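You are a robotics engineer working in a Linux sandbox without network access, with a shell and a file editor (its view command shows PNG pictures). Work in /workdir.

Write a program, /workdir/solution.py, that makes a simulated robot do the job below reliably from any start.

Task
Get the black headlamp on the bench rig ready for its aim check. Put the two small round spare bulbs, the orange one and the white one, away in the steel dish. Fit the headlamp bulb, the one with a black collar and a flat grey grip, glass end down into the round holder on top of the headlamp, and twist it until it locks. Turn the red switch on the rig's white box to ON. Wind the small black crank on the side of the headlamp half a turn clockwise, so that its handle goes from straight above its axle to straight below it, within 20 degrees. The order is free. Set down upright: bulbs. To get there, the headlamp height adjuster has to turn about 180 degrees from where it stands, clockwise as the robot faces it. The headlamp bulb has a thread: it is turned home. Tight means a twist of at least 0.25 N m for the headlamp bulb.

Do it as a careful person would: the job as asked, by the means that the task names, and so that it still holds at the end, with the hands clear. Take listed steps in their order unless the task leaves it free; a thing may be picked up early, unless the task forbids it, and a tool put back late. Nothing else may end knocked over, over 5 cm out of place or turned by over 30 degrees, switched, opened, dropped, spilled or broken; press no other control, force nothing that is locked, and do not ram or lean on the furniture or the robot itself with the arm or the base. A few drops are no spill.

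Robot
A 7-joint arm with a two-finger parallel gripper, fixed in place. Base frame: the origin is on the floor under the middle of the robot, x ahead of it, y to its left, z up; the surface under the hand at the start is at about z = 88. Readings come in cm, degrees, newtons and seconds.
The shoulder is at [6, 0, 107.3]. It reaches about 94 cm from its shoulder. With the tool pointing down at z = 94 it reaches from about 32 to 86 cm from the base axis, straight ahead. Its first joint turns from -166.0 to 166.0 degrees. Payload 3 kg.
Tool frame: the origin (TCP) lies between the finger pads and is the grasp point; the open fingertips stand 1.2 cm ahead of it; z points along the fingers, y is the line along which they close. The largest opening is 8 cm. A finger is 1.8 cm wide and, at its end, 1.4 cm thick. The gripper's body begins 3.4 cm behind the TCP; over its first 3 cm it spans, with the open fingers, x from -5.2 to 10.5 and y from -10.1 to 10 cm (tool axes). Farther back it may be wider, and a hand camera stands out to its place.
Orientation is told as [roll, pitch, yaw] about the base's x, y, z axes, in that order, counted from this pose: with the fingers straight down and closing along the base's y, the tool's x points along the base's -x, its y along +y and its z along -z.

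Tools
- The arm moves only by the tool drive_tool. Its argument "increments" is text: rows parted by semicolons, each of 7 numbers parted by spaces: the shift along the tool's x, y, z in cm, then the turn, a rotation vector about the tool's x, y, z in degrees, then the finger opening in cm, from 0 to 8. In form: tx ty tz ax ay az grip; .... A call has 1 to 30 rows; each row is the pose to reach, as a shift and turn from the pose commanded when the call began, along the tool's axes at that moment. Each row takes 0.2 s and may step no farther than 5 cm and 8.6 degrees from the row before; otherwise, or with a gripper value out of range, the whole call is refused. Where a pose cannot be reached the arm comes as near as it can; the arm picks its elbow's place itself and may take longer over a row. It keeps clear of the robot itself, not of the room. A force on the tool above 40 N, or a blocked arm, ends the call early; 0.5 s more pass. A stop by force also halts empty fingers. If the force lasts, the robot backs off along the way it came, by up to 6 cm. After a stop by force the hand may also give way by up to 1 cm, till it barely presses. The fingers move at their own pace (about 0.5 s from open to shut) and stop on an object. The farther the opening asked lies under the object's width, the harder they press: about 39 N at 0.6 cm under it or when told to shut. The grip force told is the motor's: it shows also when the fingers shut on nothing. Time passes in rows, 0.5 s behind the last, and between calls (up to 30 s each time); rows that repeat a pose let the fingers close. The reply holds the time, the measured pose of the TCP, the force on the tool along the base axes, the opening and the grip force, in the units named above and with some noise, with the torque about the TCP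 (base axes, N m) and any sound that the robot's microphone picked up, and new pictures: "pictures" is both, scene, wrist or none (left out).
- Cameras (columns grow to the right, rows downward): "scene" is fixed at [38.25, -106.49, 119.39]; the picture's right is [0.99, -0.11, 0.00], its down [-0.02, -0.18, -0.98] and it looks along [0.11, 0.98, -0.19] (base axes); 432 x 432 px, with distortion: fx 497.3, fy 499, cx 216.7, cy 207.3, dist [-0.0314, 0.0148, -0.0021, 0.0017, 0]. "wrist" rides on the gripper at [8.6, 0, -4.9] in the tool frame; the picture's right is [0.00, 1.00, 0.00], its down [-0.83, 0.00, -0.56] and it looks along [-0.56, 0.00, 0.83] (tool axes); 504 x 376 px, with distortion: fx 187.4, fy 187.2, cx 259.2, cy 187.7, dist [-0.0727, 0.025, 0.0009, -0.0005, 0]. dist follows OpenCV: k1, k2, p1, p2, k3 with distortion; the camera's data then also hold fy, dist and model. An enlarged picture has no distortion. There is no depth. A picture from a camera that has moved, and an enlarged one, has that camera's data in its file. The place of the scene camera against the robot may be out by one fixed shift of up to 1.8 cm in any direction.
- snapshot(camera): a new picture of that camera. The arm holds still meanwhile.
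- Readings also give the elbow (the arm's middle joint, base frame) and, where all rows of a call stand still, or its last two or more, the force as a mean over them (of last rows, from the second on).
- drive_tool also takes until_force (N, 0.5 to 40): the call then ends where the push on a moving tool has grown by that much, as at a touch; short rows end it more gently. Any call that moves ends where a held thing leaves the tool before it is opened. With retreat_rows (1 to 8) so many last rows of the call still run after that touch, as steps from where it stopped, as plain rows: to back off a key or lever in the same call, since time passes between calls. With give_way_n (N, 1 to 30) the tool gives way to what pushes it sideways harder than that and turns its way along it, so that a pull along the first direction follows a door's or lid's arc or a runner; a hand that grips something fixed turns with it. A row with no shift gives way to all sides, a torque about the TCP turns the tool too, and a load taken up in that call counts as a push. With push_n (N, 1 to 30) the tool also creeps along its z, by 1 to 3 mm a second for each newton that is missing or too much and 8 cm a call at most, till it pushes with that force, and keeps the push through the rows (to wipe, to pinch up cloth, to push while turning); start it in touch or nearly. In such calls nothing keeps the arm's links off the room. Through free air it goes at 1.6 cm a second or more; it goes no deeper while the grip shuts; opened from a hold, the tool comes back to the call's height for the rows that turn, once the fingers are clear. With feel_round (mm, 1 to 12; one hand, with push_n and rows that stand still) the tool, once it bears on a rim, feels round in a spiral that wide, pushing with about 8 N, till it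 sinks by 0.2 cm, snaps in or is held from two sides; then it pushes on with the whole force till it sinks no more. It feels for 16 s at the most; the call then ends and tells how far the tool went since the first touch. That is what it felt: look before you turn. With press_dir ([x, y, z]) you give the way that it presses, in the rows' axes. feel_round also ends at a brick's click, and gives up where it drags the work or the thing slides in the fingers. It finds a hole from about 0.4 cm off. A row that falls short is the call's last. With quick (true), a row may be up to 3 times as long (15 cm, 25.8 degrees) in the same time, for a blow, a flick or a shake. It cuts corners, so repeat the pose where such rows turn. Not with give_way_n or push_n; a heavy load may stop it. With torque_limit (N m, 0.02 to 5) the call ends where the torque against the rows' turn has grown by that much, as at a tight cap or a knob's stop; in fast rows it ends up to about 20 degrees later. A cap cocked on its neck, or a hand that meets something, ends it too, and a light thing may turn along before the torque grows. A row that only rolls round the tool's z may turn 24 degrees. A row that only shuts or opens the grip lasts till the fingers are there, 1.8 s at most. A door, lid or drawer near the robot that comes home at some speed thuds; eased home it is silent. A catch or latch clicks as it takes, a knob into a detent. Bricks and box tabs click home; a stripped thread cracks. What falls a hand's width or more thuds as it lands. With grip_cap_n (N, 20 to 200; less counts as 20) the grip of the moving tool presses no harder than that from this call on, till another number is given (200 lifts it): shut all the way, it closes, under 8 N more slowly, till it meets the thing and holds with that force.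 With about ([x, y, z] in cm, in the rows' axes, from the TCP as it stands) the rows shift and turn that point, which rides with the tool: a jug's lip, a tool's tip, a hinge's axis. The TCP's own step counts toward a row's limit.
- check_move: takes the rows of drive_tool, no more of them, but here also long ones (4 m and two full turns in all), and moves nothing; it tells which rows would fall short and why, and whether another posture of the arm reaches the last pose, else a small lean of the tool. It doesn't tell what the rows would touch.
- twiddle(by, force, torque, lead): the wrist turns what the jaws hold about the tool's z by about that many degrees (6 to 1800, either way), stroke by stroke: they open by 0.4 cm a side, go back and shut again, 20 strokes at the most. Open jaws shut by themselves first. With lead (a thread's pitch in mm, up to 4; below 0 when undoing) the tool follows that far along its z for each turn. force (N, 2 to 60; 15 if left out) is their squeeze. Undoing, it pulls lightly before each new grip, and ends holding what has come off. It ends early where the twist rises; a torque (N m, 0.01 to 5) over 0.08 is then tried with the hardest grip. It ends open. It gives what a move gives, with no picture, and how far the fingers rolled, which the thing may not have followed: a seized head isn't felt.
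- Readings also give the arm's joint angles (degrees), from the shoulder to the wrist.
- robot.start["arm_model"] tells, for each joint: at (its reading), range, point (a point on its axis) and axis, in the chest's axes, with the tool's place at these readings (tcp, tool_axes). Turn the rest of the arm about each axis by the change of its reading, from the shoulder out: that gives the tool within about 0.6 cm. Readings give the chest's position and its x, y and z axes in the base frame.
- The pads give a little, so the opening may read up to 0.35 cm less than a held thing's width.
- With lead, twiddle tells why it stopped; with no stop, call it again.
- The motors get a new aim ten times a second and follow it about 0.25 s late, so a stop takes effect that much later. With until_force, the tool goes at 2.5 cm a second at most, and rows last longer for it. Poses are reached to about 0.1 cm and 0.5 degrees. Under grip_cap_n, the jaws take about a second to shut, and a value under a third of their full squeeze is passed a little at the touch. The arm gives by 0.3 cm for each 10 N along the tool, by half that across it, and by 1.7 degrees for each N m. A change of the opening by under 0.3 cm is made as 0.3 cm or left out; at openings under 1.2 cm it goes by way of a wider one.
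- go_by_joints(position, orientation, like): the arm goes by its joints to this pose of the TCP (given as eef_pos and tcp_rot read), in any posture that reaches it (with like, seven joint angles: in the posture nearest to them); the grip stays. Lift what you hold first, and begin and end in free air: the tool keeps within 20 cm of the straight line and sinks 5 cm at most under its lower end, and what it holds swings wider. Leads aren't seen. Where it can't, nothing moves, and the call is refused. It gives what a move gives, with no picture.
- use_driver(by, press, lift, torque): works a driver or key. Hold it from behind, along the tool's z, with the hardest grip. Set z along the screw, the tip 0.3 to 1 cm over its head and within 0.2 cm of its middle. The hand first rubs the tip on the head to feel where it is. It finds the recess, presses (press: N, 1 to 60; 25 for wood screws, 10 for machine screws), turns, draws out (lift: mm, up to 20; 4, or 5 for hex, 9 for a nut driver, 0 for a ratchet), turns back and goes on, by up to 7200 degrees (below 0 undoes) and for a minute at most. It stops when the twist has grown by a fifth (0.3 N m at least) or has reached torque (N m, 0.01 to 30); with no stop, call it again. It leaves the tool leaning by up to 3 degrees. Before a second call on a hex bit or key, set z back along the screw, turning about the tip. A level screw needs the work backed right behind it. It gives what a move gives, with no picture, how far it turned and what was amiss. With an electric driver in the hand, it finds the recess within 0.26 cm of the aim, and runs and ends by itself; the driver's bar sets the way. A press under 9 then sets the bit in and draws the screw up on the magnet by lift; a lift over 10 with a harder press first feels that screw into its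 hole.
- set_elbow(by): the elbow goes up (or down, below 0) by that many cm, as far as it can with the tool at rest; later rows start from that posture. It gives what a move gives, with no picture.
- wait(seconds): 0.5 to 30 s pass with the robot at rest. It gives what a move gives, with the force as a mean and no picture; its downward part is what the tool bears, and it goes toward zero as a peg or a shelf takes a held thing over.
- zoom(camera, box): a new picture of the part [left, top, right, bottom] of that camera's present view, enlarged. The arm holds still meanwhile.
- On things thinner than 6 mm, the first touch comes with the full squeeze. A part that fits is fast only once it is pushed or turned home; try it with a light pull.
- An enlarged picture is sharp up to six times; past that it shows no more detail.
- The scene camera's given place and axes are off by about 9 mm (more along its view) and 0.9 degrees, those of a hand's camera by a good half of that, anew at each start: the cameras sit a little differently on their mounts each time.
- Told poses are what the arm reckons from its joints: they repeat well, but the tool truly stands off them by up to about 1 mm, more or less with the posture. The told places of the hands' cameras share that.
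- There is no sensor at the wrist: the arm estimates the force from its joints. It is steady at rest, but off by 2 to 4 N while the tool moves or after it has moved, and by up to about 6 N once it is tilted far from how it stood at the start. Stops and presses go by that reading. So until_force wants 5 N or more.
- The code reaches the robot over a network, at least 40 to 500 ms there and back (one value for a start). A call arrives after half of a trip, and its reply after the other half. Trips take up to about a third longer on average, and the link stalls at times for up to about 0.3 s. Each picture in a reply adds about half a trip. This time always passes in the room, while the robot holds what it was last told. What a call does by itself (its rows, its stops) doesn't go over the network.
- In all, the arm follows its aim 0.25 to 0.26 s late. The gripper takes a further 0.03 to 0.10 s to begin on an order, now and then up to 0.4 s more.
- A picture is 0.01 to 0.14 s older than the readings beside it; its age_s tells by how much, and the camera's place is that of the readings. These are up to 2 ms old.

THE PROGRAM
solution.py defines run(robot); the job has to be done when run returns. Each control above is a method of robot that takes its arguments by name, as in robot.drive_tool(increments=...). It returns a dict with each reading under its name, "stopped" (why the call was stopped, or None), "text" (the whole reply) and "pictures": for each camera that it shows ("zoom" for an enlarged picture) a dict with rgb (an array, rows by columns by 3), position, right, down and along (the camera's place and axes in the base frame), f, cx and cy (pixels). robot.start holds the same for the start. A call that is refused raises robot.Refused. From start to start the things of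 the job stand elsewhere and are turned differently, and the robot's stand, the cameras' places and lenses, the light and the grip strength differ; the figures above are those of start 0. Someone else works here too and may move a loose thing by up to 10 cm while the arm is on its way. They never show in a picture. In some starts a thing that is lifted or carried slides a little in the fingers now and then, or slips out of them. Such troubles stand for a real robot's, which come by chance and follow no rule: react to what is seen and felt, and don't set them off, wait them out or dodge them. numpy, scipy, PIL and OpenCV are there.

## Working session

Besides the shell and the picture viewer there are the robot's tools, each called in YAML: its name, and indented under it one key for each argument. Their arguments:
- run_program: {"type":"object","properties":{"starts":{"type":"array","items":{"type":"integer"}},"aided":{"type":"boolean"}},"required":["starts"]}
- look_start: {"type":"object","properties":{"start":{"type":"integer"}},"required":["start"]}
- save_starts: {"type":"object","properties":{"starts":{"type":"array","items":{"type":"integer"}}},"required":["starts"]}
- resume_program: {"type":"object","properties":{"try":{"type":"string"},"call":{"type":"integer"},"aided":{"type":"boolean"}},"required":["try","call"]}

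Start 0 reads:
time_s: 0.0
eef_pos: [48.78, -21.06, 123.79]
tcp_rot: [0.0, -0.1, 0.0]
ft_force: [0.0, 0.0, 0.0]
ft_torque: [0.0, 0.0, 0.0]
finger_gap: 7.99
finger_force: 0.1
joint angles: [-19.2, -15.0, -6.1, 110.4, -1.6, 84.4, -24.9]
elbow: [5.51, -0.69, 139.92]
chest position: [0.02, 0.01, 107.31]
chest axes: [[1.0, 0.0004, 0.0], [-0.0004, 1.0, 0.0], [0.0, 0.0, 1.0]]
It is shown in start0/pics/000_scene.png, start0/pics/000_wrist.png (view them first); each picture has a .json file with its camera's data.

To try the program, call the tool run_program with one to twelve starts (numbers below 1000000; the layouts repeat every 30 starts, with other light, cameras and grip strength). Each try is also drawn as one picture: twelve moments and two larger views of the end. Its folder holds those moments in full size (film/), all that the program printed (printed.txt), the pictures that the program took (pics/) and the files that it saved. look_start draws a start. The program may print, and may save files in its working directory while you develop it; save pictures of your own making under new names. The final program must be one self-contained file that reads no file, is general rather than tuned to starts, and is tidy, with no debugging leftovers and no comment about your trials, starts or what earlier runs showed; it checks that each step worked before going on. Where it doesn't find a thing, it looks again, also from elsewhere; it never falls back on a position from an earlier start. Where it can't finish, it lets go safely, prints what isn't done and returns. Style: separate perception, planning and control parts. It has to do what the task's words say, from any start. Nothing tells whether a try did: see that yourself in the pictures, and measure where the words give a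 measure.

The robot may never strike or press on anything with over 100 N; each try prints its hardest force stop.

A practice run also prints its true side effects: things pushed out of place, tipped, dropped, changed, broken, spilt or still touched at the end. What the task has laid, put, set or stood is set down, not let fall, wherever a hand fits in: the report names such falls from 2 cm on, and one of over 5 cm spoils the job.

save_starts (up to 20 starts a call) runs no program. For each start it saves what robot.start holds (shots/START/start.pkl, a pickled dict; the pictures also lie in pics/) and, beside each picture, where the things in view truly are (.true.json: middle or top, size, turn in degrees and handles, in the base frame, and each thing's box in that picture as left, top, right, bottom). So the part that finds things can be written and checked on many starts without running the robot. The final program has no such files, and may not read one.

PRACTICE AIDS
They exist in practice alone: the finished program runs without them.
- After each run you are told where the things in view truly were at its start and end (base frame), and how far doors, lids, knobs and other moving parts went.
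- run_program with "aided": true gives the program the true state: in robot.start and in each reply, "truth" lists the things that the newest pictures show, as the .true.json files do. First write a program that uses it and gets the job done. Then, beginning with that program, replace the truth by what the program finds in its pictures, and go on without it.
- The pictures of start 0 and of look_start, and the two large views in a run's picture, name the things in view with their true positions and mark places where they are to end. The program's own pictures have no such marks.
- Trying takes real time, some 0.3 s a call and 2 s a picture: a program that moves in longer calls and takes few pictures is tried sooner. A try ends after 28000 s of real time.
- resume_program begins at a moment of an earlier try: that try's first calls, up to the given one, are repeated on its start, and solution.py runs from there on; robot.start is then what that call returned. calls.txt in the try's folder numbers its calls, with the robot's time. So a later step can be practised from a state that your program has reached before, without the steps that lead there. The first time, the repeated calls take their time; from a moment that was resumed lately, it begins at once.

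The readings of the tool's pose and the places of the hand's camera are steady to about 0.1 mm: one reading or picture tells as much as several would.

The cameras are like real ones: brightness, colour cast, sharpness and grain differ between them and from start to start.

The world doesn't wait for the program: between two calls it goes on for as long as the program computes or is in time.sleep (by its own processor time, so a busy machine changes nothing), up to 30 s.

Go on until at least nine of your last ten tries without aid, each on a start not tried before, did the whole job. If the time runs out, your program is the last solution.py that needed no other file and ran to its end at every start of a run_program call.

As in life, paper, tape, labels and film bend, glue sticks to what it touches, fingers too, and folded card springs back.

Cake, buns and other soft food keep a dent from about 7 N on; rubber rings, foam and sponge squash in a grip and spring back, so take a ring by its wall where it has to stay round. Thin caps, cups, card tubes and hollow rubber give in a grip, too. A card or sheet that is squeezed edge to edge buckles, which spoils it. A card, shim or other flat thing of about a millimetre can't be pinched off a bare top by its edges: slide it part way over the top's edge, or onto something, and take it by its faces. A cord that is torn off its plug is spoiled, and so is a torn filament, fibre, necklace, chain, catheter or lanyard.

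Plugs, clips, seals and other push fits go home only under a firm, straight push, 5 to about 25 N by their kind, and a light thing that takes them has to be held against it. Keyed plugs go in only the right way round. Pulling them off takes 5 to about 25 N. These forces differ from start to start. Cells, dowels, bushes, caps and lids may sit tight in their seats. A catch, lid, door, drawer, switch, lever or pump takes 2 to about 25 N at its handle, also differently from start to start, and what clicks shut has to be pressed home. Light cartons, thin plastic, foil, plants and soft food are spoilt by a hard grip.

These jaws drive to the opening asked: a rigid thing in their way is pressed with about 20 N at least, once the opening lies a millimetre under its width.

```bash
cd /workdir; ls -laR . | head -50; cat start0/pics/*.json; nproc; free -g; python3 -c "import sys, cv2, scipy, numpy; print(sys.version, cv2.__version__, scipy.__version__, numpy.__version__)"; pip list 2>/dev/null
```

```text
.:
total 16
drwxr-xr-x  4 agent agent 4096 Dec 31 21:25 .
drwxr-xr-x 22 root  root  4096 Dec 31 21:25 ..
drwxr-xr-x  2 agent agent 4096 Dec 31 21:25 pics
drwxr-xr-x  3 agent agent 4096 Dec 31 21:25 start0

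./pics:
total 8
drwxr-xr-x 2 agent agent 4096 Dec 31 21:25 .
drwxr-xr-x 4 agent agent 4096 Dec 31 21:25 ..

./start0:
total 12
drwxr-xr-x 3 agent agent 4096 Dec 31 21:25 .
drwxr-xr-x 4 agent agent 4096 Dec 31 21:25 ..
drwxr-xr-x 2 agent agent 4096 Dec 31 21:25 pics

./start0/pics:
total 540
drwxr-xr-x 2 agent agent   4096 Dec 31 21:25 .
drwxr-xr-x 3 agent agent   4096 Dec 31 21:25 ..
-rw-r--r-- 1 agent agent    276 Jan  1  1970 000_scene.json
-rw-r--r-- 1 agent agent 257957 Jan  1  1970 000_scene.png
-rw-r--r-- 1 agent agent    273 Jan  1  1970 000_wrist.json
-rw-r--r-- 1 agent agent 274772 Jan  1  1970 000_wrist.png
{"position": [38.25, -106.49, 119.39], "right": [0.994, -0.1097, 0.0], "down": [-0.0203, -0.1841, -0.9827], "along": [0.1078, 0.9768, -0.1853], "f": 497.3, "cx": 216.7, "cy": 207.3, "fy": 499.0, "dist": [-0.0314, 0.0148, -0.0021, 0.0017, 0], "model": "radial", "age_s": 0.102}{"position": [40.23, -21.05, 128.66], "right": [-0.0013, 1.0, -0.0002], "down": [0.8267, 0.0011, 0.5626], "along": [0.5626, 0.0006, -0.8267], "f": 187.4, "cx": 259.2, "cy": 187.7, "fy": 187.2, "dist": [-0.0727, 0.025, 0.0009, -0.0005, 0], "model": "radial", "age_s": 0.039}2
               total        used        free      shared  buff/cache   available
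Mem:               3           0           3           0           0           3
Swap:              0           0           0
3.13.15 (main, Aug  5 2026, 12:25:43) [GCC 15.3.0] 4.12.0 1.16.1 2.3.5
```

View /workdir/start0/pics/000_scene.png

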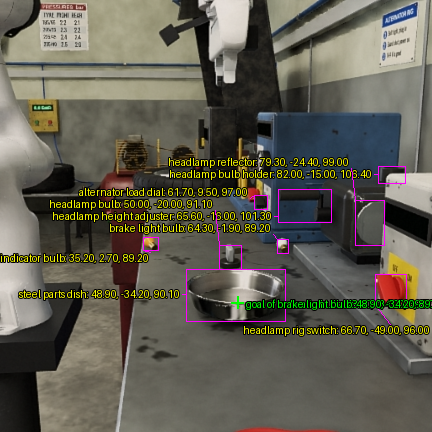

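View /workdir/start0/pics/000_wrist.png

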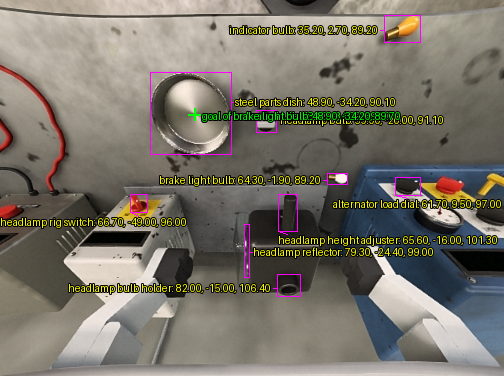

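save_starts:
  starts: [0,1,2,3,4,5,6,7,8,9,10,11,12,13,14,15,16,17,18,19]

```text
shots/0: start.pkl, pics/000_scene.true.json, pics/000_wrist.true.json
shots/1: start.pkl, pics/000_scene.true.json, pics/000_wrist.true.json
shots/2: start.pkl, pics/000_scene.true.json, pics/000_wrist.true.json
shots/3: start.pkl, pics/000_scene.true.json, pics/000_wrist.true.json
shots/4: start.pkl, pics/000_scene.true.json, pics/000_wrist.true.json
shots/5: start.pkl, pics/000_scene.true.json, pics/000_wrist.true.json
shots/6: start.pkl, pics/000_scene.true.json, pics/000_wrist.true.json
shots/7: start.pkl, pics/000_scene.true.json, pics/000_wrist.true.json
shots/8: start.pkl, pics/000_scene.true.json, pics/000_wrist.true.json
shots/9: start.pkl, pics/000_scene.true.json, pics/000_wrist.true.json
shots/10: start.pkl, pics/000_scene.true.json, pics/000_wrist.true.json
shots/11: start.pkl, pics/000_scene.true.json, pics/000_wrist.true.json
shots/12: start.pkl, pics/000_scene.true.json, pics/000_wrist.true.json
shots/13: start.pkl, pics/000_scene.true.json, pics/000_wrist.true.json
shots/14: start.pkl, pics/000_scene.true.json, pics/000_wrist.true.json
shots/15: start.pkl, pics/000_scene.true.json, pics/000_wrist.true.json
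shots/16: start.pkl, pics/000_scene.true.json, pics/000_wrist.true.json
shots/17: start.pkl, pics/000_scene.true.json, pics/000_wrist.true.json
shots/18: start.pkl, pics/000_scene.true.json, pics/000_wrist.true.json
shots/19: start.pkl, pics/000_scene.true.json, pics/000_wrist.true.json
```

```bash
cd /workdir; ls -R shots/0; python3 -c "
import json,pickle
for c in ['scene','wrist']:
    d=json.load(open(f'shots/0/pics/000_{c}.true.json'))
    if isinstance(d,dict):
        for k,v in d.items():
            if isinstance(v,list):
                for x in v: print(k,x)
            else: print(k,v)
    else:
        for x in d: print(x)
s=pickle.load(open('shots/0/start.pkl','rb'))
for k,v in s.items():
    if k=='pictures':
        for c,p in v.items(): print(c,{a:(b if a!='rgb' else b.shape) for a,b in p.items()})
    else: print(k,v)
"
```

```text
shots/0:
pics
start.pkl

shots/0/pics:
000_scene.json
000_scene.png
000_scene.true.json
000_wrist.json
000_wrist.png
000_wrist.true.json
time_s 0.0
things {'name': 'indicator bulb', 'centre': [35.2, 2.7, 89.2], 'size': [4.8, 2.4, 2.5], 'yaw': 111.0, 'tilt': 0, 'foot_top_z': [88.0, 90.5], 'box': [143, 237, 158, 250]}
things {'name': 'steel parts dish', 'centre': [48.9, -34.2, 90.1], 'size': [15.0, 14.6, 4.2], 'yaw': -159.0, 'tilt': 0, 'foot_top_z': [88.0, 92.2], 'box': [186, 269, 285, 321]}
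things {'name': 'brake light bulb', 'centre': [64.3, -1.9, 89.2], 'size': [4.8, 2.4, 2.5], 'yaw': 85.0, 'tilt': 0, 'foot_top_z': [88.0, 90.5], 'box': [277, 239, 288, 253]}
things {'name': 'headlamp bulb holder', 'centre': [82.0, -15.0, 106.4], 'size': [4.8, 4.8, 2.7], 'yaw': 90.0, 'tilt': 0, 'foot_top_z': [105.0, 107.7], 'box': [378, 166, 405, 183]}
things {'name': 'headlamp rig switch', 'centre': [66.7, -49.0, 96.0], 'handles': [[66.0, -49.0, 96.0]], 'moves': 'turns', 'axis': [1.0, 0.0, 0.0], 'pivot': [68.0, -49.0, 96.0], 'now': 0.0, 'shut_open': [0.0, 90.0], 'box': [375, 274, 406, 305]}
things {'name': 'headlamp height adjuster', 'centre': [65.6, -16.0, 101.3], 'handles': [[63.1, -16.0, 102.8]], 'moves': 'turns', 'axis': [1.0, 0.0, 0.0], 'pivot': [69.9, -16.0, 99.0], 'now': -0.0, 'shut_open': [0.0, 360.0], 'box': [278, 189, 331, 222]}
things {'name': 'headlamp bulb', 'centre': [50.0, -20.0, 91.1], 'size': [3.9, 3.9, 6.3], 'yaw': -90.0, 'tilt': 0, 'foot_top_z': [88.0, 94.3], 'box': [219, 245, 241, 269]}
things {'name': 'headlamp reflector', 'centre': [79.3, -24.4, 99.0], 'moves': 'turns', 'axis': [-1.0, 0.0, 0.0], 'pivot': [80.0, -24.4, 99.0], 'now': -0.0, 'shut_open': [0.0, 360.0], 'box': [355, 200, 384, 245]}
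things {'name': 'alternator load dial', 'centre': [61.7, 9.5, 97.0], 'handles': [[61.0, 9.5, 97.0]], 'moves': 'turns', 'axis': [1.0, 0.0, 0.0], 'pivot': [63.0, 9.5, 97.0], 'now': 0.0, 'shut_open': [0.0, 120.0], 'box': [254, 195, 267, 209]}
time_s 0.0
things {'name': 'indicator bulb', 'centre': [35.2, 2.7, 89.2], 'size': [4.8, 2.4, 2.5], 'yaw': 111.0, 'tilt': 0, 'foot_top_z': [88.0, 90.5], 'box': [384, 15, 420, 42]}
things {'name': 'steel parts dish', 'centre': [48.9, -34.2, 90.1], 'size': [15.0, 14.6, 4.2], 'yaw': -159.0, 'tilt': 0, 'foot_top_z': [88.0, 92.2], 'box': [150, 72, 231, 154]}
things {'name': 'brake light bulb', 'centre': [64.3, -1.9, 89.2], 'size': [4.8, 2.4, 2.5], 'yaw': 85.0, 'tilt': 0, 'foot_top_z': [88.0, 90.5], 'box': [327, 173, 347, 184]}
things {'name': 'headlamp bulb holder', 'centre': [82.0, -15.0, 106.4], 'size': [4.8, 4.8, 2.7], 'yaw': 90.0, 'tilt': 0, 'foot_top_z': [105.0, 107.7], 'box': [277, 274, 300, 296]}
things {'name': 'headlamp rig switch', 'centre': [66.7, -49.0, 96.0], 'handles': [[66.0, -49.0, 96.0]], 'moves': 'turns', 'axis': [1.0, 0.0, 0.0], 'pivot': [68.0, -49.0, 96.0], 'now': 0.0, 'shut_open': [0.0, 90.0], 'box': [130, 194, 147, 212]}
things {'name': 'headlamp height adjuster', 'centre': [65.6, -16.0, 101.3], 'handles': [[63.1, -16.0, 102.8]], 'moves': 'turns', 'axis': [1.0, 0.0, 0.0], 'pivot': [69.9, -16.0, 99.0], 'now': -0.0, 'shut_open': [0.0, 360.0], 'box': [278, 194, 297, 231]}
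things {'name': 'headlamp bulb', 'centre': [50.0, -20.0, 91.1], 'size': [3.9, 3.9, 6.3], 'yaw': -90.0, 'tilt': 0, 'foot_top_z': [88.0, 94.3], 'box': [256, 110, 276, 132]}
things {'name': 'headlamp reflector', 'centre': [79.3, -24.4, 99.0], 'moves': 'turns', 'axis': [-1.0, 0.0, 0.0], 'pivot': [80.0, -24.4, 99.0], 'now': -0.0, 'shut_open': [0.0, 360.0], 'box': [244, 224, 249, 277]}
things {'name': 'alternator load dial', 'centre': [61.7, 9.5, 97.0], 'handles': [[61.0, 9.5, 97.0]], 'moves': 'turns', 'axis': [1.0, 0.0, 0.0], 'pivot': [63.0, 9.5, 97.0], 'now': 0.0, 'shut_open': [0.0, 120.0], 'box': [395, 177, 420, 195]}
stopped None
text time_s: 0.0
eef_pos: [48.78, -21.06, 123.79]
tcp_rot: [0.0, -0.1, 0.0]
ft_force: [0.0, 0.0, 0.0]
ft_torque: [0.0, 0.0, 0.0]
finger_gap: 7.99
finger_force: 0.1
joint angles: [-19.2, -15.0, -6.1, 110.4, -1.6, 84.4, -24.9]
elbow: [5.51, -0.69, 139.92]
chest position: [0.02, 0.01, 107.31]
chest axes: [[1.0, 0.0004, 0.0], [-0.0004, 1.0, 0.0], [0.0, 0.0, 1.0]]
time_s 0.0
eef_pos [48.78, -21.06, 123.79]
tcp_rot [0.0, -0.1, 0.0]
ft_force [0.0, 0.0, 0.0]
ft_torque [0.0, 0.0, 0.0]
finger_gap 7.99
finger_force 0.1
joint angles [-19.2, -15.0, -6.1, 110.4, -1.6, 84.4, -24.9]
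elbow [5.51, -0.69, 139.92]
chest position [0.02, 0.01, 107.31]
chest axes [[1.0, 0.0004, 0.0], [-0.0004, 1.0, 0.0], [0.0, 0.0, 1.0]]
scene {'position': array([  38.25, -106.49,  119.39]), 'right': array([ 0.994 , -0.1097,  0.    ]), 'down': array([-0.0203, -0.1841, -0.9827]), 'along': array([ 0.1078,  0.9768, -0.1853]), 'f': 497.3, 'cx': 216.7, 'cy': 207.3, 'fy': 499.0, 'dist': array([-0.0314,  0.0148, -0.0021,  0.0017,  0.    ]), 'model': 'radial', 'age_s': 0.102, 'rgb': (432, 432, 3)}
wrist {'position': array([ 40.23, -21.05, 128.66]), 'right': array([-1.3e-03,  1.0e+00, -2.0e-04]), 'down': array([0.8267, 0.0011, 0.5626]), 'along': array([ 5.626e-01,  6.000e-04, -8.267e-01]), 'f': 187.4, 'cx': 259.2, 'cy': 187.7, 'fy': 187.2, 'dist': array([-0.0727,  0.025 ,  0.0009, -0.0005,  0.    ]), 'model': 'radial', 'age_s': 0.039, 'rgb': (376, 504, 3)}
arm_model {'at': [-19.19, -15.01, -6.07, 110.42, -1.6, 84.45, -24.91], 'range': [[-164.0, 164.0], [-99.0, 99.0], [-164.0, 164.0], [6.0, 174.0], [-164.0, 164.0], [-33.0, 179.0], [-209.0, 119.0]], 'point': [[6.0, 0.0, 0.0], [6.0, 0.0, 0.0], [-1.73, 2.69, 30.52], [5.47, -0.74, 32.65], [40.76, -17.37, 37.19], [40.76, -17.37, 37.19], [48.75, -21.08, 26.5]], 'axis': [[0.0, 0.0, 1.0], [0.3287, 0.9444, 0.0], [-0.2446, 0.0851, 0.9659], [0.4233, 0.9056, 0.0274], [0.9029, -0.4191, -0.0956], [0.421, 0.9071, -0.0003], [0.0009, -0.0008, -1.0]], 'slides': [False, False, False, False, False, False, False], 'tcp': [48.76, -21.09, 16.5], 'tool_axes': [[-1.0, -0.0002, -0.0009], [-0.0002, 1.0, -0.0008], [0.0009, -0.0008, -1.0]]}
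```

save_starts:
  starts: [20,21,22,23,24,25,26,27,28,29]

```text
shots/20: start.pkl, pics/000_scene.true.json, pics/000_wrist.true.json
shots/21: start.pkl, pics/000_scene.true.json, pics/000_wrist.true.json
shots/22: start.pkl, pics/000_scene.true.json, pics/000_wrist.true.json
shots/23: start.pkl, pics/000_scene.true.json, pics/000_wrist.true.json
shots/24: start.pkl, pics/000_scene.true.json, pics/000_wrist.true.json
shots/25: start.pkl, pics/000_scene.true.json, pics/000_wrist.true.json
shots/26: start.pkl, pics/000_scene.true.json, pics/000_wrist.true.json
shots/27: start.pkl, pics/000_scene.true.json, pics/000_wrist.true.json
shots/28: start.pkl, pics/000_scene.true.json, pics/000_wrist.true.json
shots/29: start.pkl, pics/000_scene.true.json, pics/000_wrist.true.json
```

```bash
cd /workdir; mkdir -p dev; cat > dev/tab.py <<'E'
import json,pickle,sys,glob
import numpy as np
def truth(i):
    T={}
    for c in ['scene','wrist']:
        for t in json.load(open(f'/workdir/shots/{i}/pics/000_{c}.true.json'))['things']:
            T[t['name']]=t
    return T
if __name__=='__main__':
  names=set()
  for i in range(20): names|=set(truth(i))
  for n in sorted(names):
    print('==',n)
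    for i in range(20):
        t=truth(i).get(n)
        if t: print(i,{k:v for k,v in t.items() if k not in('name','box','moves','shut_open')})
  for i in range(20):
    s=pickle.load(open(f'shots/{i}/start.pkl','rb'))
    print(i,s['eef_pos'],s['tcp_rot'],s['chest position'],s['pictures']['scene']['position'] if 'pictures' in s else s['scene']['position'])
E
python3 dev/tab.py
```

```text
== alternator load dial
0 {'centre': [61.7, 9.5, 97.0], 'handles': [[61.0, 9.5, 97.0]], 'axis': [1.0, 0.0, 0.0], 'pivot': [63.0, 9.5, 97.0], 'now': 0.0}
3 {'centre': [33.4, 53.9, 97.0], 'handles': [[32.9, 53.4, 97.0]], 'axis': [0.71, 0.71, 0.0], 'pivot': [34.3, 54.8, 97.0], 'now': 0.0}
4 {'centre': [61.7, 19.5, 97.0], 'handles': [[61.0, 19.5, 97.0]], 'axis': [1.0, 0.0, 0.0], 'pivot': [63.0, 19.5, 97.0], 'now': 0.0}
7 {'centre': [36.9, 57.4, 97.0], 'handles': [[36.4, 56.9, 97.0]], 'axis': [0.71, 0.71, 0.0], 'pivot': [37.8, 58.3, 97.0], 'now': 0.0}
9 {'centre': [33.4, 53.9, 97.0], 'handles': [[32.9, 53.4, 97.0]], 'axis': [0.71, 0.71, 0.0], 'pivot': [34.3, 54.8, 97.0], 'now': 0.0}
10 {'centre': [33.4, 53.9, 97.0], 'handles': [[32.9, 53.4, 97.0]], 'axis': [0.71, 0.71, 0.0], 'pivot': [34.3, 54.8, 97.0], 'now': 0.0}
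14 {'centre': [40.5, 46.8, 97.0], 'handles': [[40.0, 46.3, 97.0]], 'axis': [0.71, 0.71, 0.0], 'pivot': [41.4, 47.7, 97.0], 'now': 0.0}
15 {'centre': [-9.5, 56.7, 97.0], 'handles': [[-9.5, 56.0, 97.0]], 'axis': [0.0, 1.0, 0.0], 'pivot': [-9.5, 58.0, 97.0], 'now': 0.0}
== alternator rig switch
4 {'centre': [61.7, 29.0, 97.0], 'handles': [[61.0, 29.0, 97.0]], 'axis': [1.0, 0.0, 0.0], 'pivot': [63.0, 29.0, 97.0], 'now': 0.0}
9 {'centre': [26.7, 60.6, 97.0], 'handles': [[26.2, 60.1, 97.0]], 'axis': [0.71, 0.71, 0.0], 'pivot': [27.6, 61.5, 97.0], 'now': 0.0}
10 {'centre': [26.7, 60.6, 97.0], 'handles': [[26.2, 60.1, 97.0]], 'axis': [0.71, 0.71, 0.0], 'pivot': [27.6, 61.5, 97.0], 'now': 0.0}
14 {'centre': [33.7, 53.5, 97.0], 'handles': [[33.2, 53.0, 97.0]], 'axis': [0.71, 0.71, 0.0], 'pivot': [34.6, 54.4, 97.0], 'now': 0.0}
15 {'centre': [-19.0, 56.7, 97.0], 'handles': [[-19.0, 56.0, 97.0]], 'axis': [0.0, 1.0, 0.0], 'pivot': [-19.0, 58.0, 97.0], 'now': 0.0}
== battery load tester load 10 s button
5 {'centre': [57.2, -13.0, 98.0], 'handles': [[56.5, -13.0, 98.0]], 'axis': [1.0, 0.0, 0.0], 'now': -0.0}
== belt tension knob
3 {'centre': [26.7, 60.6, 106.0], 'handles': [[26.2, 60.1, 106.0]], 'axis': [0.71, 0.71, 0.0], 'pivot': [27.6, 61.5, 106.0], 'now': -0.0}
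4 {'centre': [61.7, 29.0, 106.0], 'handles': [[61.0, 29.0, 106.0]], 'axis': [1.0, 0.0, 0.0], 'pivot': [63.0, 29.0, 106.0], 'now': -0.0}
7 {'centre': [30.2, 64.1, 106.0], 'handles': [[29.7, 63.6, 106.0]], 'axis': [0.71, 0.71, 0.0], 'pivot': [31.1, 65.1, 106.0], 'now': -0.0}
9 {'centre': [26.7, 60.6, 106.0], 'handles': [[26.2, 60.1, 106.0]], 'axis': [0.71, 0.71, 0.0], 'pivot': [27.6, 61.5, 106.0], 'now': -0.0}
10 {'centre': [26.7, 60.6, 106.0], 'handles': [[26.2, 60.1, 106.0]], 'axis': [0.71, 0.71, 0.0], 'pivot': [27.6, 61.5, 106.0], 'now': -0.0}
14 {'centre': [33.7, 53.5, 106.0], 'handles': [[33.2, 53.0, 106.0]], 'axis': [0.71, 0.71, 0.0], 'pivot': [34.6, 54.4, 106.0], 'now': -0.0}
15 {'centre': [-19.0, 56.7, 106.0], 'handles': [[-19.0, 56.0, 106.0]], 'axis': [0.0, 1.0, 0.0], 'pivot': [-19.0, 58.0, 106.0], 'now': -0.0}
== brake light bulb
0 {'centre': [64.3, -1.9, 89.2], 'size': [4.8, 2.4, 2.5], 'yaw': 85.0, 'tilt': 0, 'foot_top_z': [88.0, 90.5]}
1 {'centre': [32.8, 59.4, 89.2], 'size': [4.8, 2.4, 2.5], 'yaw': 20.0, 'tilt': 0, 'foot_top_z': [88.0, 90.5]}
2 {'centre': [15.6, 45.7, 89.2], 'size': [4.8, 2.4, 2.5], 'yaw': 135.0, 'tilt': 0, 'foot_top_z': [88.0, 90.5]}
3 {'centre': [32.0, 42.1, 89.2], 'size': [4.8, 2.4, 2.5], 'yaw': 90.0, 'tilt': 0, 'foot_top_z': [88.0, 90.5]}
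4 {'centre': [41.0, 24.9, 89.2], 'size': [4.8, 2.4, 2.5], 'yaw': 30.0, 'tilt': 0, 'foot_top_z': [88.0, 90.5]}
5 {'centre': [53.6, 66.5, 89.2], 'size': [4.8, 2.4, 2.5], 'yaw': 101.0, 'tilt': 0, 'foot_top_z': [88.0, 90.5]}
6 {'centre': [50.8, 13.0, 89.2], 'size': [4.8, 2.4, 2.5], 'yaw': 90.0, 'tilt': 0, 'foot_top_z': [88.0, 90.5]}
7 {'centre': [49.9, 60.4, 89.2], 'size': [4.8, 2.4, 2.5], 'yaw': -135.0, 'tilt': 0, 'foot_top_z': [88.0, 90.5]}
8 {'centre': [30.4, 53.3, 89.2], 'size': [4.8, 2.4, 2.5], 'yaw': 25.0, 'tilt': 0, 'foot_top_z': [88.0, 90.5]}
9 {'centre': [29.2, 50.1, 89.2], 'size': [4.8, 2.4, 2.5], 'yaw': -169.0, 'tilt': 0, 'foot_top_z': [88.0, 90.5]}
10 {'centre': [50.8, 30.2, 89.2], 'size': [4.8, 2.4, 2.5], 'yaw': -43.0, 'tilt': 0, 'foot_top_z': [88.0, 90.5]}
11 {'centre': [34.8, 44.1, 89.2], 'size': [4.8, 2.4, 2.5], 'yaw': -46.0, 'tilt': 0, 'foot_top_z': [88.0, 90.5]}
12 {'centre': [43.8, -14.3, 89.2], 'size': [4.8, 2.4, 2.5], 'yaw': -30.0, 'tilt': 0, 'foot_top_z': [88.0, 90.5]}
13 {'centre': [32.0, 21.4, 89.2], 'size': [4.8, 2.4, 2.5], 'yaw': -86.0, 'tilt': 0, 'foot_top_z': [88.0, 90.5]}
14 {'centre': [15.4, 36.2, 89.2], 'size': [4.8, 2.4, 2.5], 'yaw': -155.0, 'tilt': 0, 'foot_top_z': [88.0, 90.5]}
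15 {'centre': [15.2, 32.3, 89.2], 'size': [4.8, 2.4, 2.5], 'yaw': -162.0, 'tilt': 0, 'foot_top_z': [88.0, 90.5]}
16 {'centre': [29.8, 54.2, 89.2], 'size': [4.8, 2.4, 2.5], 'yaw': -20.0, 'tilt': 0, 'foot_top_z': [88.0, 90.5]}
17 {'centre': [70.5, 18.9, 89.2], 'size': [4.8, 2.4, 2.5], 'yaw': -48.0, 'tilt': 0, 'foot_top_z': [88.0, 90.5]}
18 {'centre': [42.1, 39.1, 89.2], 'size': [4.8, 2.4, 2.5], 'yaw': 140.0, 'tilt': 0, 'foot_top_z': [88.0, 90.5]}
19 {'centre': [12.7, 52.5, 89.2], 'size': [4.8, 2.4, 2.5], 'yaw': 86.0, 'tilt': 0, 'foot_top_z': [88.0, 90.5]}
== headlamp bulb
0 {'centre': [50.0, -20.0, 91.1], 'size': [3.9, 3.9, 6.3], 'yaw': -90.0, 'tilt': 0, 'foot_top_z': [88.0, 94.3]}
2 {'centre': [42.4, 28.3, 91.1], 'size': [3.9, 3.9, 6.3], 'yaw': -45.0, 'tilt': 0, 'foot_top_z': [88.0, 94.3]}
3 {'centre': [46.0, 24.7, 91.1], 'size': [3.9, 3.9, 6.3], 'yaw': -45.0, 'tilt': 0, 'foot_top_z': [88.0, 94.3]}
4 {'centre': [50.0, -10.0, 91.1], 'size': [3.9, 3.9, 6.3], 'yaw': -90.0, 'tilt': 0, 'foot_top_z': [88.0, 94.3]}
6 {'centre': [50.0, -10.0, 91.1], 'size': [3.9, 3.9, 6.3], 'yaw': -90.0, 'tilt': 0, 'foot_top_z': [88.0, 94.3]}
7 {'centre': [49.5, 28.3, 91.1], 'size': [3.9, 3.9, 6.3], 'yaw': -45.0, 'tilt': 0, 'foot_top_z': [88.0, 94.3]}
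11 {'centre': [42.4, 21.2, 91.1], 'size': [3.9, 3.9, 6.3], 'yaw': -45.0, 'tilt': 0, 'foot_top_z': [88.0, 94.3]}
13 {'centre': [46.0, 17.7, 91.1], 'size': [3.9, 3.9, 6.3], 'yaw': -45.0, 'tilt': 0, 'foot_top_z': [88.0, 94.3]}
15 {'centre': [20.0, 45.0, 91.1], 'size': [3.9, 3.9, 6.3], 'yaw': 0.0, 'tilt': 0, 'foot_top_z': [88.0, 94.3]}
17 {'centre': [55.0, 0.0, 91.1], 'size': [3.9, 3.9, 6.3], 'yaw': -90.0, 'tilt': 0, 'foot_top_z': [88.0, 94.3]}
== headlamp bulb holder
0 {'centre': [82.0, -15.0, 106.4], 'size': [4.8, 4.8, 2.7], 'yaw': 90.0, 'tilt': 0, 'foot_top_z': [105.0, 107.7]}
1 {'centre': [50.9, 58.0, 106.4], 'size': [4.8, 4.8, 2.7], 'yaw': 135.0, 'tilt': 0, 'foot_top_z': [105.0, 107.7]}
2 {'centre': [61.5, 54.4, 106.4], 'size': [4.8, 4.8, 2.7], 'yaw': 135.0, 'tilt': 0, 'foot_top_z': [105.0, 107.7]}
3 {'centre': [65.1, 50.9, 106.4], 'size': [4.8, 4.8, 2.7], 'yaw': 135.0, 'tilt': 0, 'foot_top_z': [105.0, 107.7]}
4 {'centre': [82.0, -5.0, 106.4], 'size': [4.8, 4.8, 2.7], 'yaw': 90.0, 'tilt': 0, 'foot_top_z': [105.0, 107.7]}
5 {'centre': [72.0, 50.0, 106.4], 'size': [4.8, 4.8, 2.7], 'yaw': 90.0, 'tilt': 0, 'foot_top_z': [105.0, 107.7]}
6 {'centre': [82.0, -5.0, 106.4], 'size': [4.8, 4.8, 2.7], 'yaw': 90.0, 'tilt': 0, 'foot_top_z': [105.0, 107.7]}
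7 {'centre': [68.6, 54.4, 106.4], 'size': [4.8, 4.8, 2.7], 'yaw': 135.0, 'tilt': 0, 'foot_top_z': [105.0, 107.7]}
8 {'centre': [58.0, 58.0, 106.4], 'size': [4.8, 4.8, 2.7], 'yaw': 135.0, 'tilt': 0, 'foot_top_z': [105.0, 107.7]}
9 {'centre': [65.1, 50.9, 106.4], 'size': [4.8, 4.8, 2.7], 'yaw': 135.0, 'tilt': 0, 'foot_top_z': [105.0, 107.7]}
10 {'centre': [65.1, 50.9, 106.4], 'size': [4.8, 4.8, 2.7], 'yaw': 135.0, 'tilt': 0, 'foot_top_z': [105.0, 107.7]}
11 {'centre': [61.5, 47.4, 106.4], 'size': [4.8, 4.8, 2.7], 'yaw': 135.0, 'tilt': 0, 'foot_top_z': [105.0, 107.7]}
12 {'centre': [47.4, -68.6, 106.4], 'size': [4.8, 4.8, 2.7], 'yaw': 45.0, 'tilt': 0, 'foot_top_z': [105.0, 107.7]}
13 {'centre': [65.1, 43.8, 106.4], 'size': [4.8, 4.8, 2.7], 'yaw': 135.0, 'tilt': 0, 'foot_top_z': [105.0, 107.7]}
14 {'centre': [72.1, 43.8, 106.4], 'size': [4.8, 4.8, 2.7], 'yaw': 135.0, 'tilt': 0, 'foot_top_z': [105.0, 107.7]}
15 {'centre': [15.0, 77.0, 106.4], 'size': [4.8, 4.8, 2.7], 'yaw': -180.0, 'tilt': 0, 'foot_top_z': [105.0, 107.7]}
16 {'centre': [65.1, 58.0, 106.4], 'size': [4.8, 4.8, 2.7], 'yaw': 135.0, 'tilt': 0, 'foot_top_z': [105.0, 107.7]}
17 {'centre': [87.0, 5.0, 106.4], 'size': [4.8, 4.8, 2.7], 'yaw': 90.0, 'tilt': 0, 'foot_top_z': [105.0, 107.7]}
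18 {'centre': [72.1, 50.9, 106.4], 'size': [4.8, 4.8, 2.7], 'yaw': 135.0, 'tilt': 0, 'foot_top_z': [105.0, 107.7]}
19 {'centre': [61.5, 47.4, 106.4], 'size': [4.8, 4.8, 2.7], 'yaw': 135.0, 'tilt': 0, 'foot_top_z': [105.0, 107.7]}
== headlamp height adjuster
0 {'centre': [65.6, -16.0, 101.3], 'handles': [[63.1, -16.0, 102.8]], 'axis': [1.0, 0.0, 0.0], 'pivot': [69.9, -16.0, 99.0], 'now': -0.0}
1 {'centre': [40.0, 45.7, 101.3], 'handles': [[38.3, 43.9, 102.8]], 'axis': [0.71, 0.71, 0.0], 'pivot': [43.1, 48.7, 99.0], 'now': -0.0}
2 {'centre': [50.6, 42.1, 101.3], 'handles': [[48.9, 40.4, 102.8]], 'axis': [0.71, 0.71, 0.0], 'pivot': [53.7, 45.2, 99.0], 'now': -0.0}
3 {'centre': [54.2, 38.6, 101.3], 'handles': [[52.4, 36.8, 102.8]], 'axis': [0.71, 0.71, 0.0], 'pivot': [57.2, 41.6, 99.0], 'now': -0.0}
4 {'centre': [65.6, -6.0, 101.3], 'handles': [[63.1, -6.0, 102.8]], 'axis': [1.0, 0.0, 0.0], 'pivot': [69.9, -6.0, 99.0], 'now': -0.0}
5 {'centre': [55.6, 49.0, 101.3], 'handles': [[53.1, 49.0, 102.8]], 'axis': [1.0, 0.0, 0.0], 'pivot': [59.9, 49.0, 99.0], 'now': -0.0}
6 {'centre': [65.6, -6.0, 101.3], 'handles': [[63.1, -6.0, 102.8]], 'axis': [1.0, 0.0, 0.0], 'pivot': [69.9, -6.0, 99.0], 'now': -0.0}
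7 {'centre': [57.7, 42.1, 101.3], 'handles': [[55.9, 40.4, 102.8]], 'axis': [0.71, 0.71, 0.0], 'pivot': [60.7, 45.2, 99.0], 'now': -0.0}
8 {'centre': [47.1, 45.7, 101.3], 'handles': [[45.3, 43.9, 102.8]], 'axis': [0.71, 0.71, 0.0], 'pivot': [50.1, 48.7, 99.0], 'now': -0.0}
9 {'centre': [54.2, 38.6, 101.3], 'handles': [[52.4, 36.8, 102.8]], 'axis': [0.71, 0.71, 0.0], 'pivot': [57.2, 41.6, 99.0], 'now': -0.0}
10 {'centre': [54.2, 38.6, 101.3], 'handles': [[52.4, 36.8, 102.8]], 'axis': [0.71, 0.71, 0.0], 'pivot': [57.2, 41.6, 99.0], 'now': -0.0}
11 {'centre': [50.6, 35.1, 101.3], 'handles': [[48.9, 33.3, 102.8]], 'axis': [0.71, 0.71, 0.0], 'pivot': [53.7, 38.1, 99.0], 'now': -0.0}
12 {'centre': [35.1, -57.7, 101.3], 'handles': [[33.3, -55.9, 102.8]], 'axis': [0.71, -0.71, 0.0], 'pivot': [38.1, -60.7, 99.0], 'now': -0.0}
13 {'centre': [54.2, 31.5, 101.3], 'handles': [[52.4, 29.8, 102.8]], 'axis': [0.71, 0.71, 0.0], 'pivot': [57.2, 34.6, 99.0], 'now': -0.0}
14 {'centre': [61.2, 31.5, 101.3], 'handles': [[59.5, 29.8, 102.8]], 'axis': [0.71, 0.71, 0.0], 'pivot': [64.3, 34.6, 99.0], 'now': -0.0}
15 {'centre': [16.0, 60.6, 101.3], 'handles': [[16.0, 58.1, 102.8]], 'axis': [0.0, 1.0, 0.0], 'pivot': [16.0, 64.9, 99.0], 'now': -0.0}
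16 {'centre': [54.2, 45.7, 101.3], 'handles': [[52.4, 43.9, 102.8]], 'axis': [0.71, 0.71, 0.0], 'pivot': [57.2, 48.7, 99.0], 'now': -0.0}
17 {'centre': [70.6, 4.0, 101.3], 'handles': [[68.1, 4.0, 102.8]], 'axis': [1.0, 0.0, 0.0], 'pivot': [74.9, 4.0, 99.0], 'now': -0.0}
18 {'centre': [61.2, 38.6, 101.3], 'handles': [[59.5, 36.8, 102.8]], 'axis': [0.71, 0.71, 0.0], 'pivot': [64.3, 41.6, 99.0], 'now': -0.0}
19 {'centre': [50.6, 35.1, 101.3], 'handles': [[48.9, 33.3, 102.8]], 'axis': [0.71, 0.71, 0.0], 'pivot': [53.7, 38.1, 99.0], 'now': -0.0}
== headlamp reflector
0 {'centre': [79.3, -24.4, 99.0], 'axis': [-1.0, 0.0, 0.0], 'pivot': [80.0, -24.4, 99.0], 'now': -0.0}
6 {'centre': [79.3, -14.4, 99.0], 'axis': [-1.0, 0.0, 0.0], 'pivot': [80.0, -14.4, 99.0], 'now': -0.0}
11 {'centre': [66.2, 38.8, 99.0], 'axis': [-0.71, -0.71, 0.0], 'pivot': [66.8, 39.3, 99.0], 'now': -0.0}
== headlamp rig switch
0 {'centre': [66.7, -49.0, 96.0], 'handles': [[66.0, -49.0, 96.0]], 'axis': [1.0, 0.0, 0.0], 'pivot': [68.0, -49.0, 96.0], 'now': 0.0}
1 {'centre': [64.1, 23.1, 96.0], 'handles': [[63.6, 22.6, 96.0]], 'axis': [0.71, 0.71, 0.0], 'pivot': [65.1, 24.0, 96.0], 'now': 0.0}
2 {'centre': [74.7, 19.6, 96.0], 'handles': [[74.2, 19.1, 96.0]], 'axis': [0.71, 0.71, 0.0], 'pivot': [75.7, 20.5, 96.0], 'now': 0.0}
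3 {'centre': [78.3, 16.0, 96.0], 'handles': [[77.8, 15.6, 96.0]], 'axis': [0.71, 0.71, 0.0], 'pivot': [79.2, 17.0, 96.0], 'now': 0.0}
4 {'centre': [66.7, -39.0, 96.0], 'handles': [[66.0, -39.0, 96.0]], 'axis': [1.0, 0.0, 0.0], 'pivot': [68.0, -39.0, 96.0], 'now': 0.0}
5 {'centre': [56.7, 16.0, 96.0], 'handles': [[56.0, 16.0, 96.0]], 'axis': [1.0, 0.0, 0.0], 'pivot': [58.0, 16.0, 96.0], 'now': 0.0}
6 {'centre': [66.7, -39.0, 96.0], 'handles': [[66.0, -39.0, 96.0]], 'axis': [1.0, 0.0, 0.0], 'pivot': [68.0, -39.0, 96.0], 'now': 0.0}
7 {'centre': [81.8, 19.6, 96.0], 'handles': [[81.3, 19.1, 96.0]], 'axis': [0.71, 0.71, 0.0], 'pivot': [82.7, 20.5, 96.0], 'now': 0.0}
8 {'centre': [71.2, 23.1, 96.0], 'handles': [[70.7, 22.6, 96.0]], 'axis': [0.71, 0.71, 0.0], 'pivot': [72.1, 24.0, 96.0], 'now': 0.0}
9 {'centre': [78.3, 16.0, 96.0], 'handles': [[77.8, 15.6, 96.0]], 'axis': [0.71, 0.71, 0.0], 'pivot': [79.2, 17.0, 96.0], 'now': 0.0}
10 {'centre': [78.3, 16.0, 96.0], 'handles': [[77.8, 15.6, 96.0]], 'axis': [0.71, 0.71, 0.0], 'pivot': [79.2, 17.0, 96.0], 'now': 0.0}
11 {'centre': [74.7, 12.5, 96.0], 'handles': [[74.2, 12.0, 96.0]], 'axis': [0.71, 0.71, 0.0], 'pivot': [75.7, 13.4, 96.0], 'now': 0.0}
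12 {'centre': [12.5, -81.8, 96.0], 'handles': [[12.0, -81.3, 96.0]], 'axis': [0.71, -0.71, 0.0], 'pivot': [13.4, -82.7, 96.0], 'now': 0.0}
13 {'centre': [78.3, 9.0, 96.0], 'handles': [[77.8, 8.5, 96.0]], 'axis': [0.71, 0.71, 0.0], 'pivot': [79.2, 9.9, 96.0], 'now': 0.0}
14 {'centre': [85.4, 9.0, 96.0], 'handles': [[84.9, 8.5, 96.0]], 'axis': [0.71, 0.71, 0.0], 'pivot': [86.3, 9.9, 96.0], 'now': 0.0}
15 {'centre': [49.0, 61.7, 96.0], 'handles': [[49.0, 61.0, 96.0]], 'axis': [0.0, 1.0, 0.0], 'pivot': [49.0, 63.0, 96.0], 'now': 0.0}
16 {'centre': [78.3, 23.1, 96.0], 'handles': [[77.8, 22.6, 96.0]], 'axis': [0.71, 0.71, 0.0], 'pivot': [79.2, 24.0, 96.0], 'now': 0.0}
17 {'centre': [71.7, -29.0, 96.0], 'handles': [[71.0, -29.0, 96.0]], 'axis': [1.0, 0.0, 0.0], 'pivot': [73.0, -29.0, 96.0], 'now': 0.0}
18 {'centre': [85.4, 16.0, 96.0], 'handles': [[84.9, 15.6, 96.0]], 'axis': [0.71, 0.71, 0.0], 'pivot': [86.3, 17.0, 96.0], 'now': 0.0}
19 {'centre': [74.7, 12.5, 96.0], 'handles': [[74.2, 12.0, 96.0]], 'axis': [0.71, 0.71, 0.0], 'pivot': [75.7, 13.4, 96.0], 'now': 0.0}
== indicator bulb
0 {'centre': [35.2, 2.7, 89.2], 'size': [4.8, 2.4, 2.5], 'yaw': 111.0, 'tilt': 0, 'foot_top_z': [88.0, 90.5]}
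1 {'centre': [40.9, 39.0, 89.2], 'size': [4.8, 2.4, 2.5], 'yaw': -50.0, 'tilt': 0, 'foot_top_z': [88.0, 90.5]}
2 {'centre': [35.1, 29.5, 89.2], 'size': [4.8, 2.4, 2.5], 'yaw': -45.0, 'tilt': 0, 'foot_top_z': [88.0, 90.5]}
3 {'centre': [18.2, 47.7, 89.2], 'size': [4.8, 2.4, 2.5], 'yaw': 60.0, 'tilt': 0, 'foot_top_z': [88.0, 90.5]}
4 {'centre': [40.9, -17.1, 89.2], 'size': [4.8, 2.4, 2.5], 'yaw': 132.0, 'tilt': 0, 'foot_top_z': [88.0, 90.5]}
5 {'centre': [31.8, 69.3, 89.2], 'size': [4.8, 2.4, 2.5], 'yaw': -168.0, 'tilt': 0, 'foot_top_z': [88.0, 90.5]}
6 {'centre': [43.7, -13.5, 89.2], 'size': [4.8, 2.4, 2.5], 'yaw': -70.0, 'tilt': 0, 'foot_top_z': [88.0, 90.5]}
7 {'centre': [27.4, 31.0, 89.2], 'size': [4.8, 2.4, 2.5], 'yaw': 95.0, 'tilt': 0, 'foot_top_z': [88.0, 90.5]}
8 {'centre': [16.8, 37.0, 89.2], 'size': [4.8, 2.4, 2.5], 'yaw': -59.0, 'tilt': 0, 'foot_top_z': [88.0, 90.5]}
9 {'centre': [16.3, 40.9, 89.2], 'size': [4.8, 2.4, 2.5], 'yaw': 5.0, 'tilt': 0, 'foot_top_z': [88.0, 90.5]}
10 {'centre': [44.0, 13.6, 89.2], 'size': [4.8, 2.4, 2.5], 'yaw': -9.0, 'tilt': 0, 'foot_top_z': [88.0, 90.5]}
11 {'centre': [49.1, 14.7, 89.2], 'size': [4.8, 2.4, 2.5], 'yaw': -162.0, 'tilt': 0, 'foot_top_z': [88.0, 90.5]}
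12 {'centre': [11.8, -50.7, 89.2], 'size': [4.8, 2.4, 2.5], 'yaw': -6.0, 'tilt': 0, 'foot_top_z': [88.0, 90.5]}
13 {'centre': [53.2, 17.0, 89.2], 'size': [4.8, 2.4, 2.5], 'yaw': -96.0, 'tilt': 0, 'foot_top_z': [88.0, 90.5]}
14 {'centre': [26.6, 33.9, 89.2], 'size': [4.8, 2.4, 2.5], 'yaw': -38.0, 'tilt': 0, 'foot_top_z': [88.0, 90.5]}
15 {'centre': [27.4, 45.2, 89.2], 'size': [4.8, 2.4, 2.5], 'yaw': 101.0, 'tilt': 0, 'foot_top_z': [88.0, 90.5]}
16 {'centre': [31.5, 33.5, 89.2], 'size': [4.8, 2.4, 2.5], 'yaw': -74.0, 'tilt': 0, 'foot_top_z': [88.0, 90.5]}
17 {'centre': [49.1, 20.9, 89.2], 'size': [4.8, 2.4, 2.5], 'yaw': -66.0, 'tilt': 0, 'foot_top_z': [88.0, 90.5]}
18 {'centre': [47.3, 20.2, 89.2], 'size': [4.8, 2.4, 2.5], 'yaw': -55.0, 'tilt': 0, 'foot_top_z': [88.0, 90.5]}
19 {'centre': [13.1, 35.6, 89.2], 'size': [4.8, 2.4, 2.5], 'yaw': -59.0, 'tilt': 0, 'foot_top_z': [88.0, 90.5]}
== steel parts dish
0 {'centre': [48.9, -34.2, 90.1], 'size': [15.0, 14.6, 4.2], 'yaw': -159.0, 'tilt': 0, 'foot_top_z': [88.0, 92.2]}
1 {'centre': [45.1, 22.5, 90.1], 'size': [15.0, 14.6, 4.2], 'yaw': 0.0, 'tilt': 0, 'foot_top_z': [88.0, 92.2]}
2 {'centre': [53.6, 14.4, 90.1], 'size': [15.0, 14.6, 4.2], 'yaw': 167.0, 'tilt': 0, 'foot_top_z': [88.0, 92.2]}
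3 {'centre': [53.2, 16.8, 90.1], 'size': [15.0, 14.6, 4.2], 'yaw': 47.0, 'tilt': 0, 'foot_top_z': [88.0, 92.2]}
4 {'centre': [41.6, -35.3, 90.1], 'size': [15.0, 14.6, 4.2], 'yaw': -179.0, 'tilt': 0, 'foot_top_z': [88.0, 92.2]}
5 {'centre': [32.7, 17.7, 90.1], 'size': [15.0, 14.6, 4.2], 'yaw': 88.0, 'tilt': 0, 'foot_top_z': [88.0, 92.2]}
6 {'centre': [57.0, -28.2, 90.1], 'size': [15.0, 14.6, 4.2], 'yaw': 164.0, 'tilt': 0, 'foot_top_z': [88.0, 92.2]}
7 {'centre': [64.6, 5.0, 90.1], 'size': [15.0, 14.6, 4.2], 'yaw': -106.0, 'tilt': 0, 'foot_top_z': [88.0, 92.2]}
8 {'centre': [53.5, 22.3, 90.1], 'size': [15.0, 14.6, 4.2], 'yaw': 49.0, 'tilt': 0, 'foot_top_z': [88.0, 92.2]}
9 {'centre': [63.0, 17.9, 90.1], 'size': [15.0, 14.6, 4.2], 'yaw': -66.0, 'tilt': 0, 'foot_top_z': [88.0, 92.2]}
10 {'centre': [55.8, 2.8, 90.1], 'size': [15.0, 14.6, 4.2], 'yaw': 30.0, 'tilt': 0, 'foot_top_z': [88.0, 92.2]}
11 {'centre': [68.7, 5.4, 90.1], 'size': [15.0, 14.6, 4.2], 'yaw': -6.0, 'tilt': 0, 'foot_top_z': [88.0, 92.2]}
12 {'centre': [3.6, -66.1, 90.1], 'size': [15.0, 14.6, 4.2], 'yaw': -153.0, 'tilt': 0, 'foot_top_z': [88.0, 92.2]}
13 {'centre': [61.7, 6.1, 90.1], 'size': [15.0, 14.6, 4.2], 'yaw': 156.0, 'tilt': 0, 'foot_top_z': [88.0, 92.2]}
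14 {'centre': [71.4, -2.8, 90.1], 'size': [15.0, 14.6, 4.2], 'yaw': 117.0, 'tilt': 0, 'foot_top_z': [88.0, 92.2]}
15 {'centre': [46.3, 49.1, 90.1], 'size': [15.0, 14.6, 4.2], 'yaw': 93.0, 'tilt': 0, 'foot_top_z': [88.0, 92.2]}
16 {'centre': [59.8, 7.3, 90.1], 'size': [15.0, 14.6, 4.2], 'yaw': -11.0, 'tilt': 0, 'foot_top_z': [88.0, 92.2]}
17 {'centre': [61.2, -21.3, 90.1], 'size': [15.0, 14.6, 4.2], 'yaw': 163.0, 'tilt': 0, 'foot_top_z': [88.0, 92.2]}
18 {'centre': [74.3, -0.9, 90.1], 'size': [15.0, 14.6, 4.2], 'yaw': 114.0, 'tilt': 0, 'foot_top_z': [88.0, 92.2]}
19 {'centre': [58.4, 4.0, 90.1], 'size': [15.0, 14.6, 4.2], 'yaw': -179.0, 'tilt': 0, 'foot_top_z': [88.0, 92.2]}
0 [48.78, -21.06, 123.79] [0.0, -0.1, 0.0] [0.02, 0.01, 107.31] [  38.25 -106.49  119.39]
1 [40.41, -1.61, 132.35] [0.1, 0.0, 0.0] [-0.01, -0.01, 107.31] [ 67.6  -43.22 123.62]
2 [45.4, 17.05, 128.53] [0.0, 0.0, -0.1] [0.02, -0.0, 107.29] [ 67.98 -47.5  135.75]
3 [30.83, 23.44, 128.28] [0.0, 0.0, 0.0] [-0.01, -0.0, 107.3] [ 81.08 -41.69 142.42]
4 [41.4, 9.22, 126.92] [0.0, 0.0, 0.0] [0.01, 0.01, 107.29] [ 21.03 -87.89 136.42]
5 [45.05, 14.91, 129.14] [-0.1, 0.0, 0.0] [-0.02, -0.0, 107.32] [-18.93  90.85 125.61]
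6 [48.2, -18.66, 126.74] [0.1, 0.2, 0.2] [-0.01, 0.0, 107.3] [  6.18 -71.35 134.53]
7 [41.02, 24.37, 123.17] [0.0, 0.0, 0.0] [0.01, 0.0, 107.31] [ 63.36 -57.53 132.02]
8 [49.43, 3.11, 128.68] [0.0, -0.1, -0.1] [-0.02, -0.0, 107.32] [ 54.04 -53.54 124.26]
9 [9.98, 40.41, 123.75] [0.0, 0.0, 0.0] [-0.0, -0.0, 107.28] [ 80.57 -45.45 142.05]
10 [29.35, 44.85, 131.67] [0.0, 0.0, 0.0] [-0.01, 0.0, 107.31] [ 95.72 -35.   130.95]
11 [47.89, 9.99, 125.96] [0.1, 0.1, -0.1] [0.01, -0.01, 107.31] [ 92.98 -79.95 149.81]
12 [-6.95, -44.28, 127.43] [0.0, 0.0, 0.0] [-0.0, -0.01, 107.31] [-90.29 -73.12 155.51]
13 [37.12, 8.9, 127.81] [0.0, 0.0, 0.0] [-0.0, 0.0, 107.31] [ 70.51 -61.13 128.54]
14 [42.68, 34.54, 132.49] [0.0, -0.1, 0.0] [0.01, -0.01, 107.31] [ 95.62 -56.38 145.24]
15 [4.1, 43.27, 132.88] [0.1, 0.0, 0.0] [-0.01, -0.0, 107.3] [152.75 -48.45 148.46]
16 [51.62, 1.98, 128.02] [0.0, 0.0, 0.0] [-0.0, -0.02, 107.3] [ 79.8  -40.38 137.25]
17 [36.72, 10.89, 128.89] [0.0, 0.1, 0.0] [0.0, -0.01, 107.31] [  3.3   59.05 121.19]
18 [36.87, 6.64, 129.27] [0.0, 0.0, 0.0] [-0.01, -0.01, 107.3] [111.15 -37.01 141.11]
19 [40.49, -9.84, 133.69] [0.0, 0.0, 0.0] [-0.0, -0.02, 107.3] [ 99.49 -27.15 145.07]
```

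```bash
cd /workdir; cat > dev/mont.py <<'E'
import cv2, numpy as np, sys
def mont(ims, cols, out, scale=1.0):
    ims=[cv2.resize(i,None,fx=scale,fy=scale,interpolation=cv2.INTER_CUBIC if scale>1 else cv2.INTER_AREA) if scale!=1 else i for i in ims]
    h=max(i.shape[0] for i in ims); w=max(i.shape[1] for i in ims)
    rows=(len(ims)+cols-1)//cols
    M=np.zeros((rows*h,cols*w,3),np.uint8)
    for k,i in enumerate(ims):
        M[(k//cols)*h:(k//cols)*h+i.shape[0],(k%cols)*w:(k%cols)*w+i.shape[1]]=i
    cv2.imwrite(out,M)
if __name__=='__main__':
    out=sys.argv[1]; cols=int(sys.argv[2]); sc=float(sys.argv[3])
    ims=[]
    for f in sys.argv[4:]:
        im=cv2.imread(f); 
        cv2.putText(im,'/'.join(f.split('/')[-3:])[-34:].replace('/pics',''),(3,12),0,0.4,(0,255,255),1)
        ims.append(im)
    mont(ims,cols,out,sc)
E
python3 dev/mont.py dev/m1.png 3 1 shots/{1,2,3,4,5,6,7,8,9}/pics/000_wrist.png
python3 dev/mont.py dev/m2.png 4 1 shots/{1,2,3,4,5,6,7,8,9,10,12,15}/pics/000_scene.png
```

```text
(no output)
```

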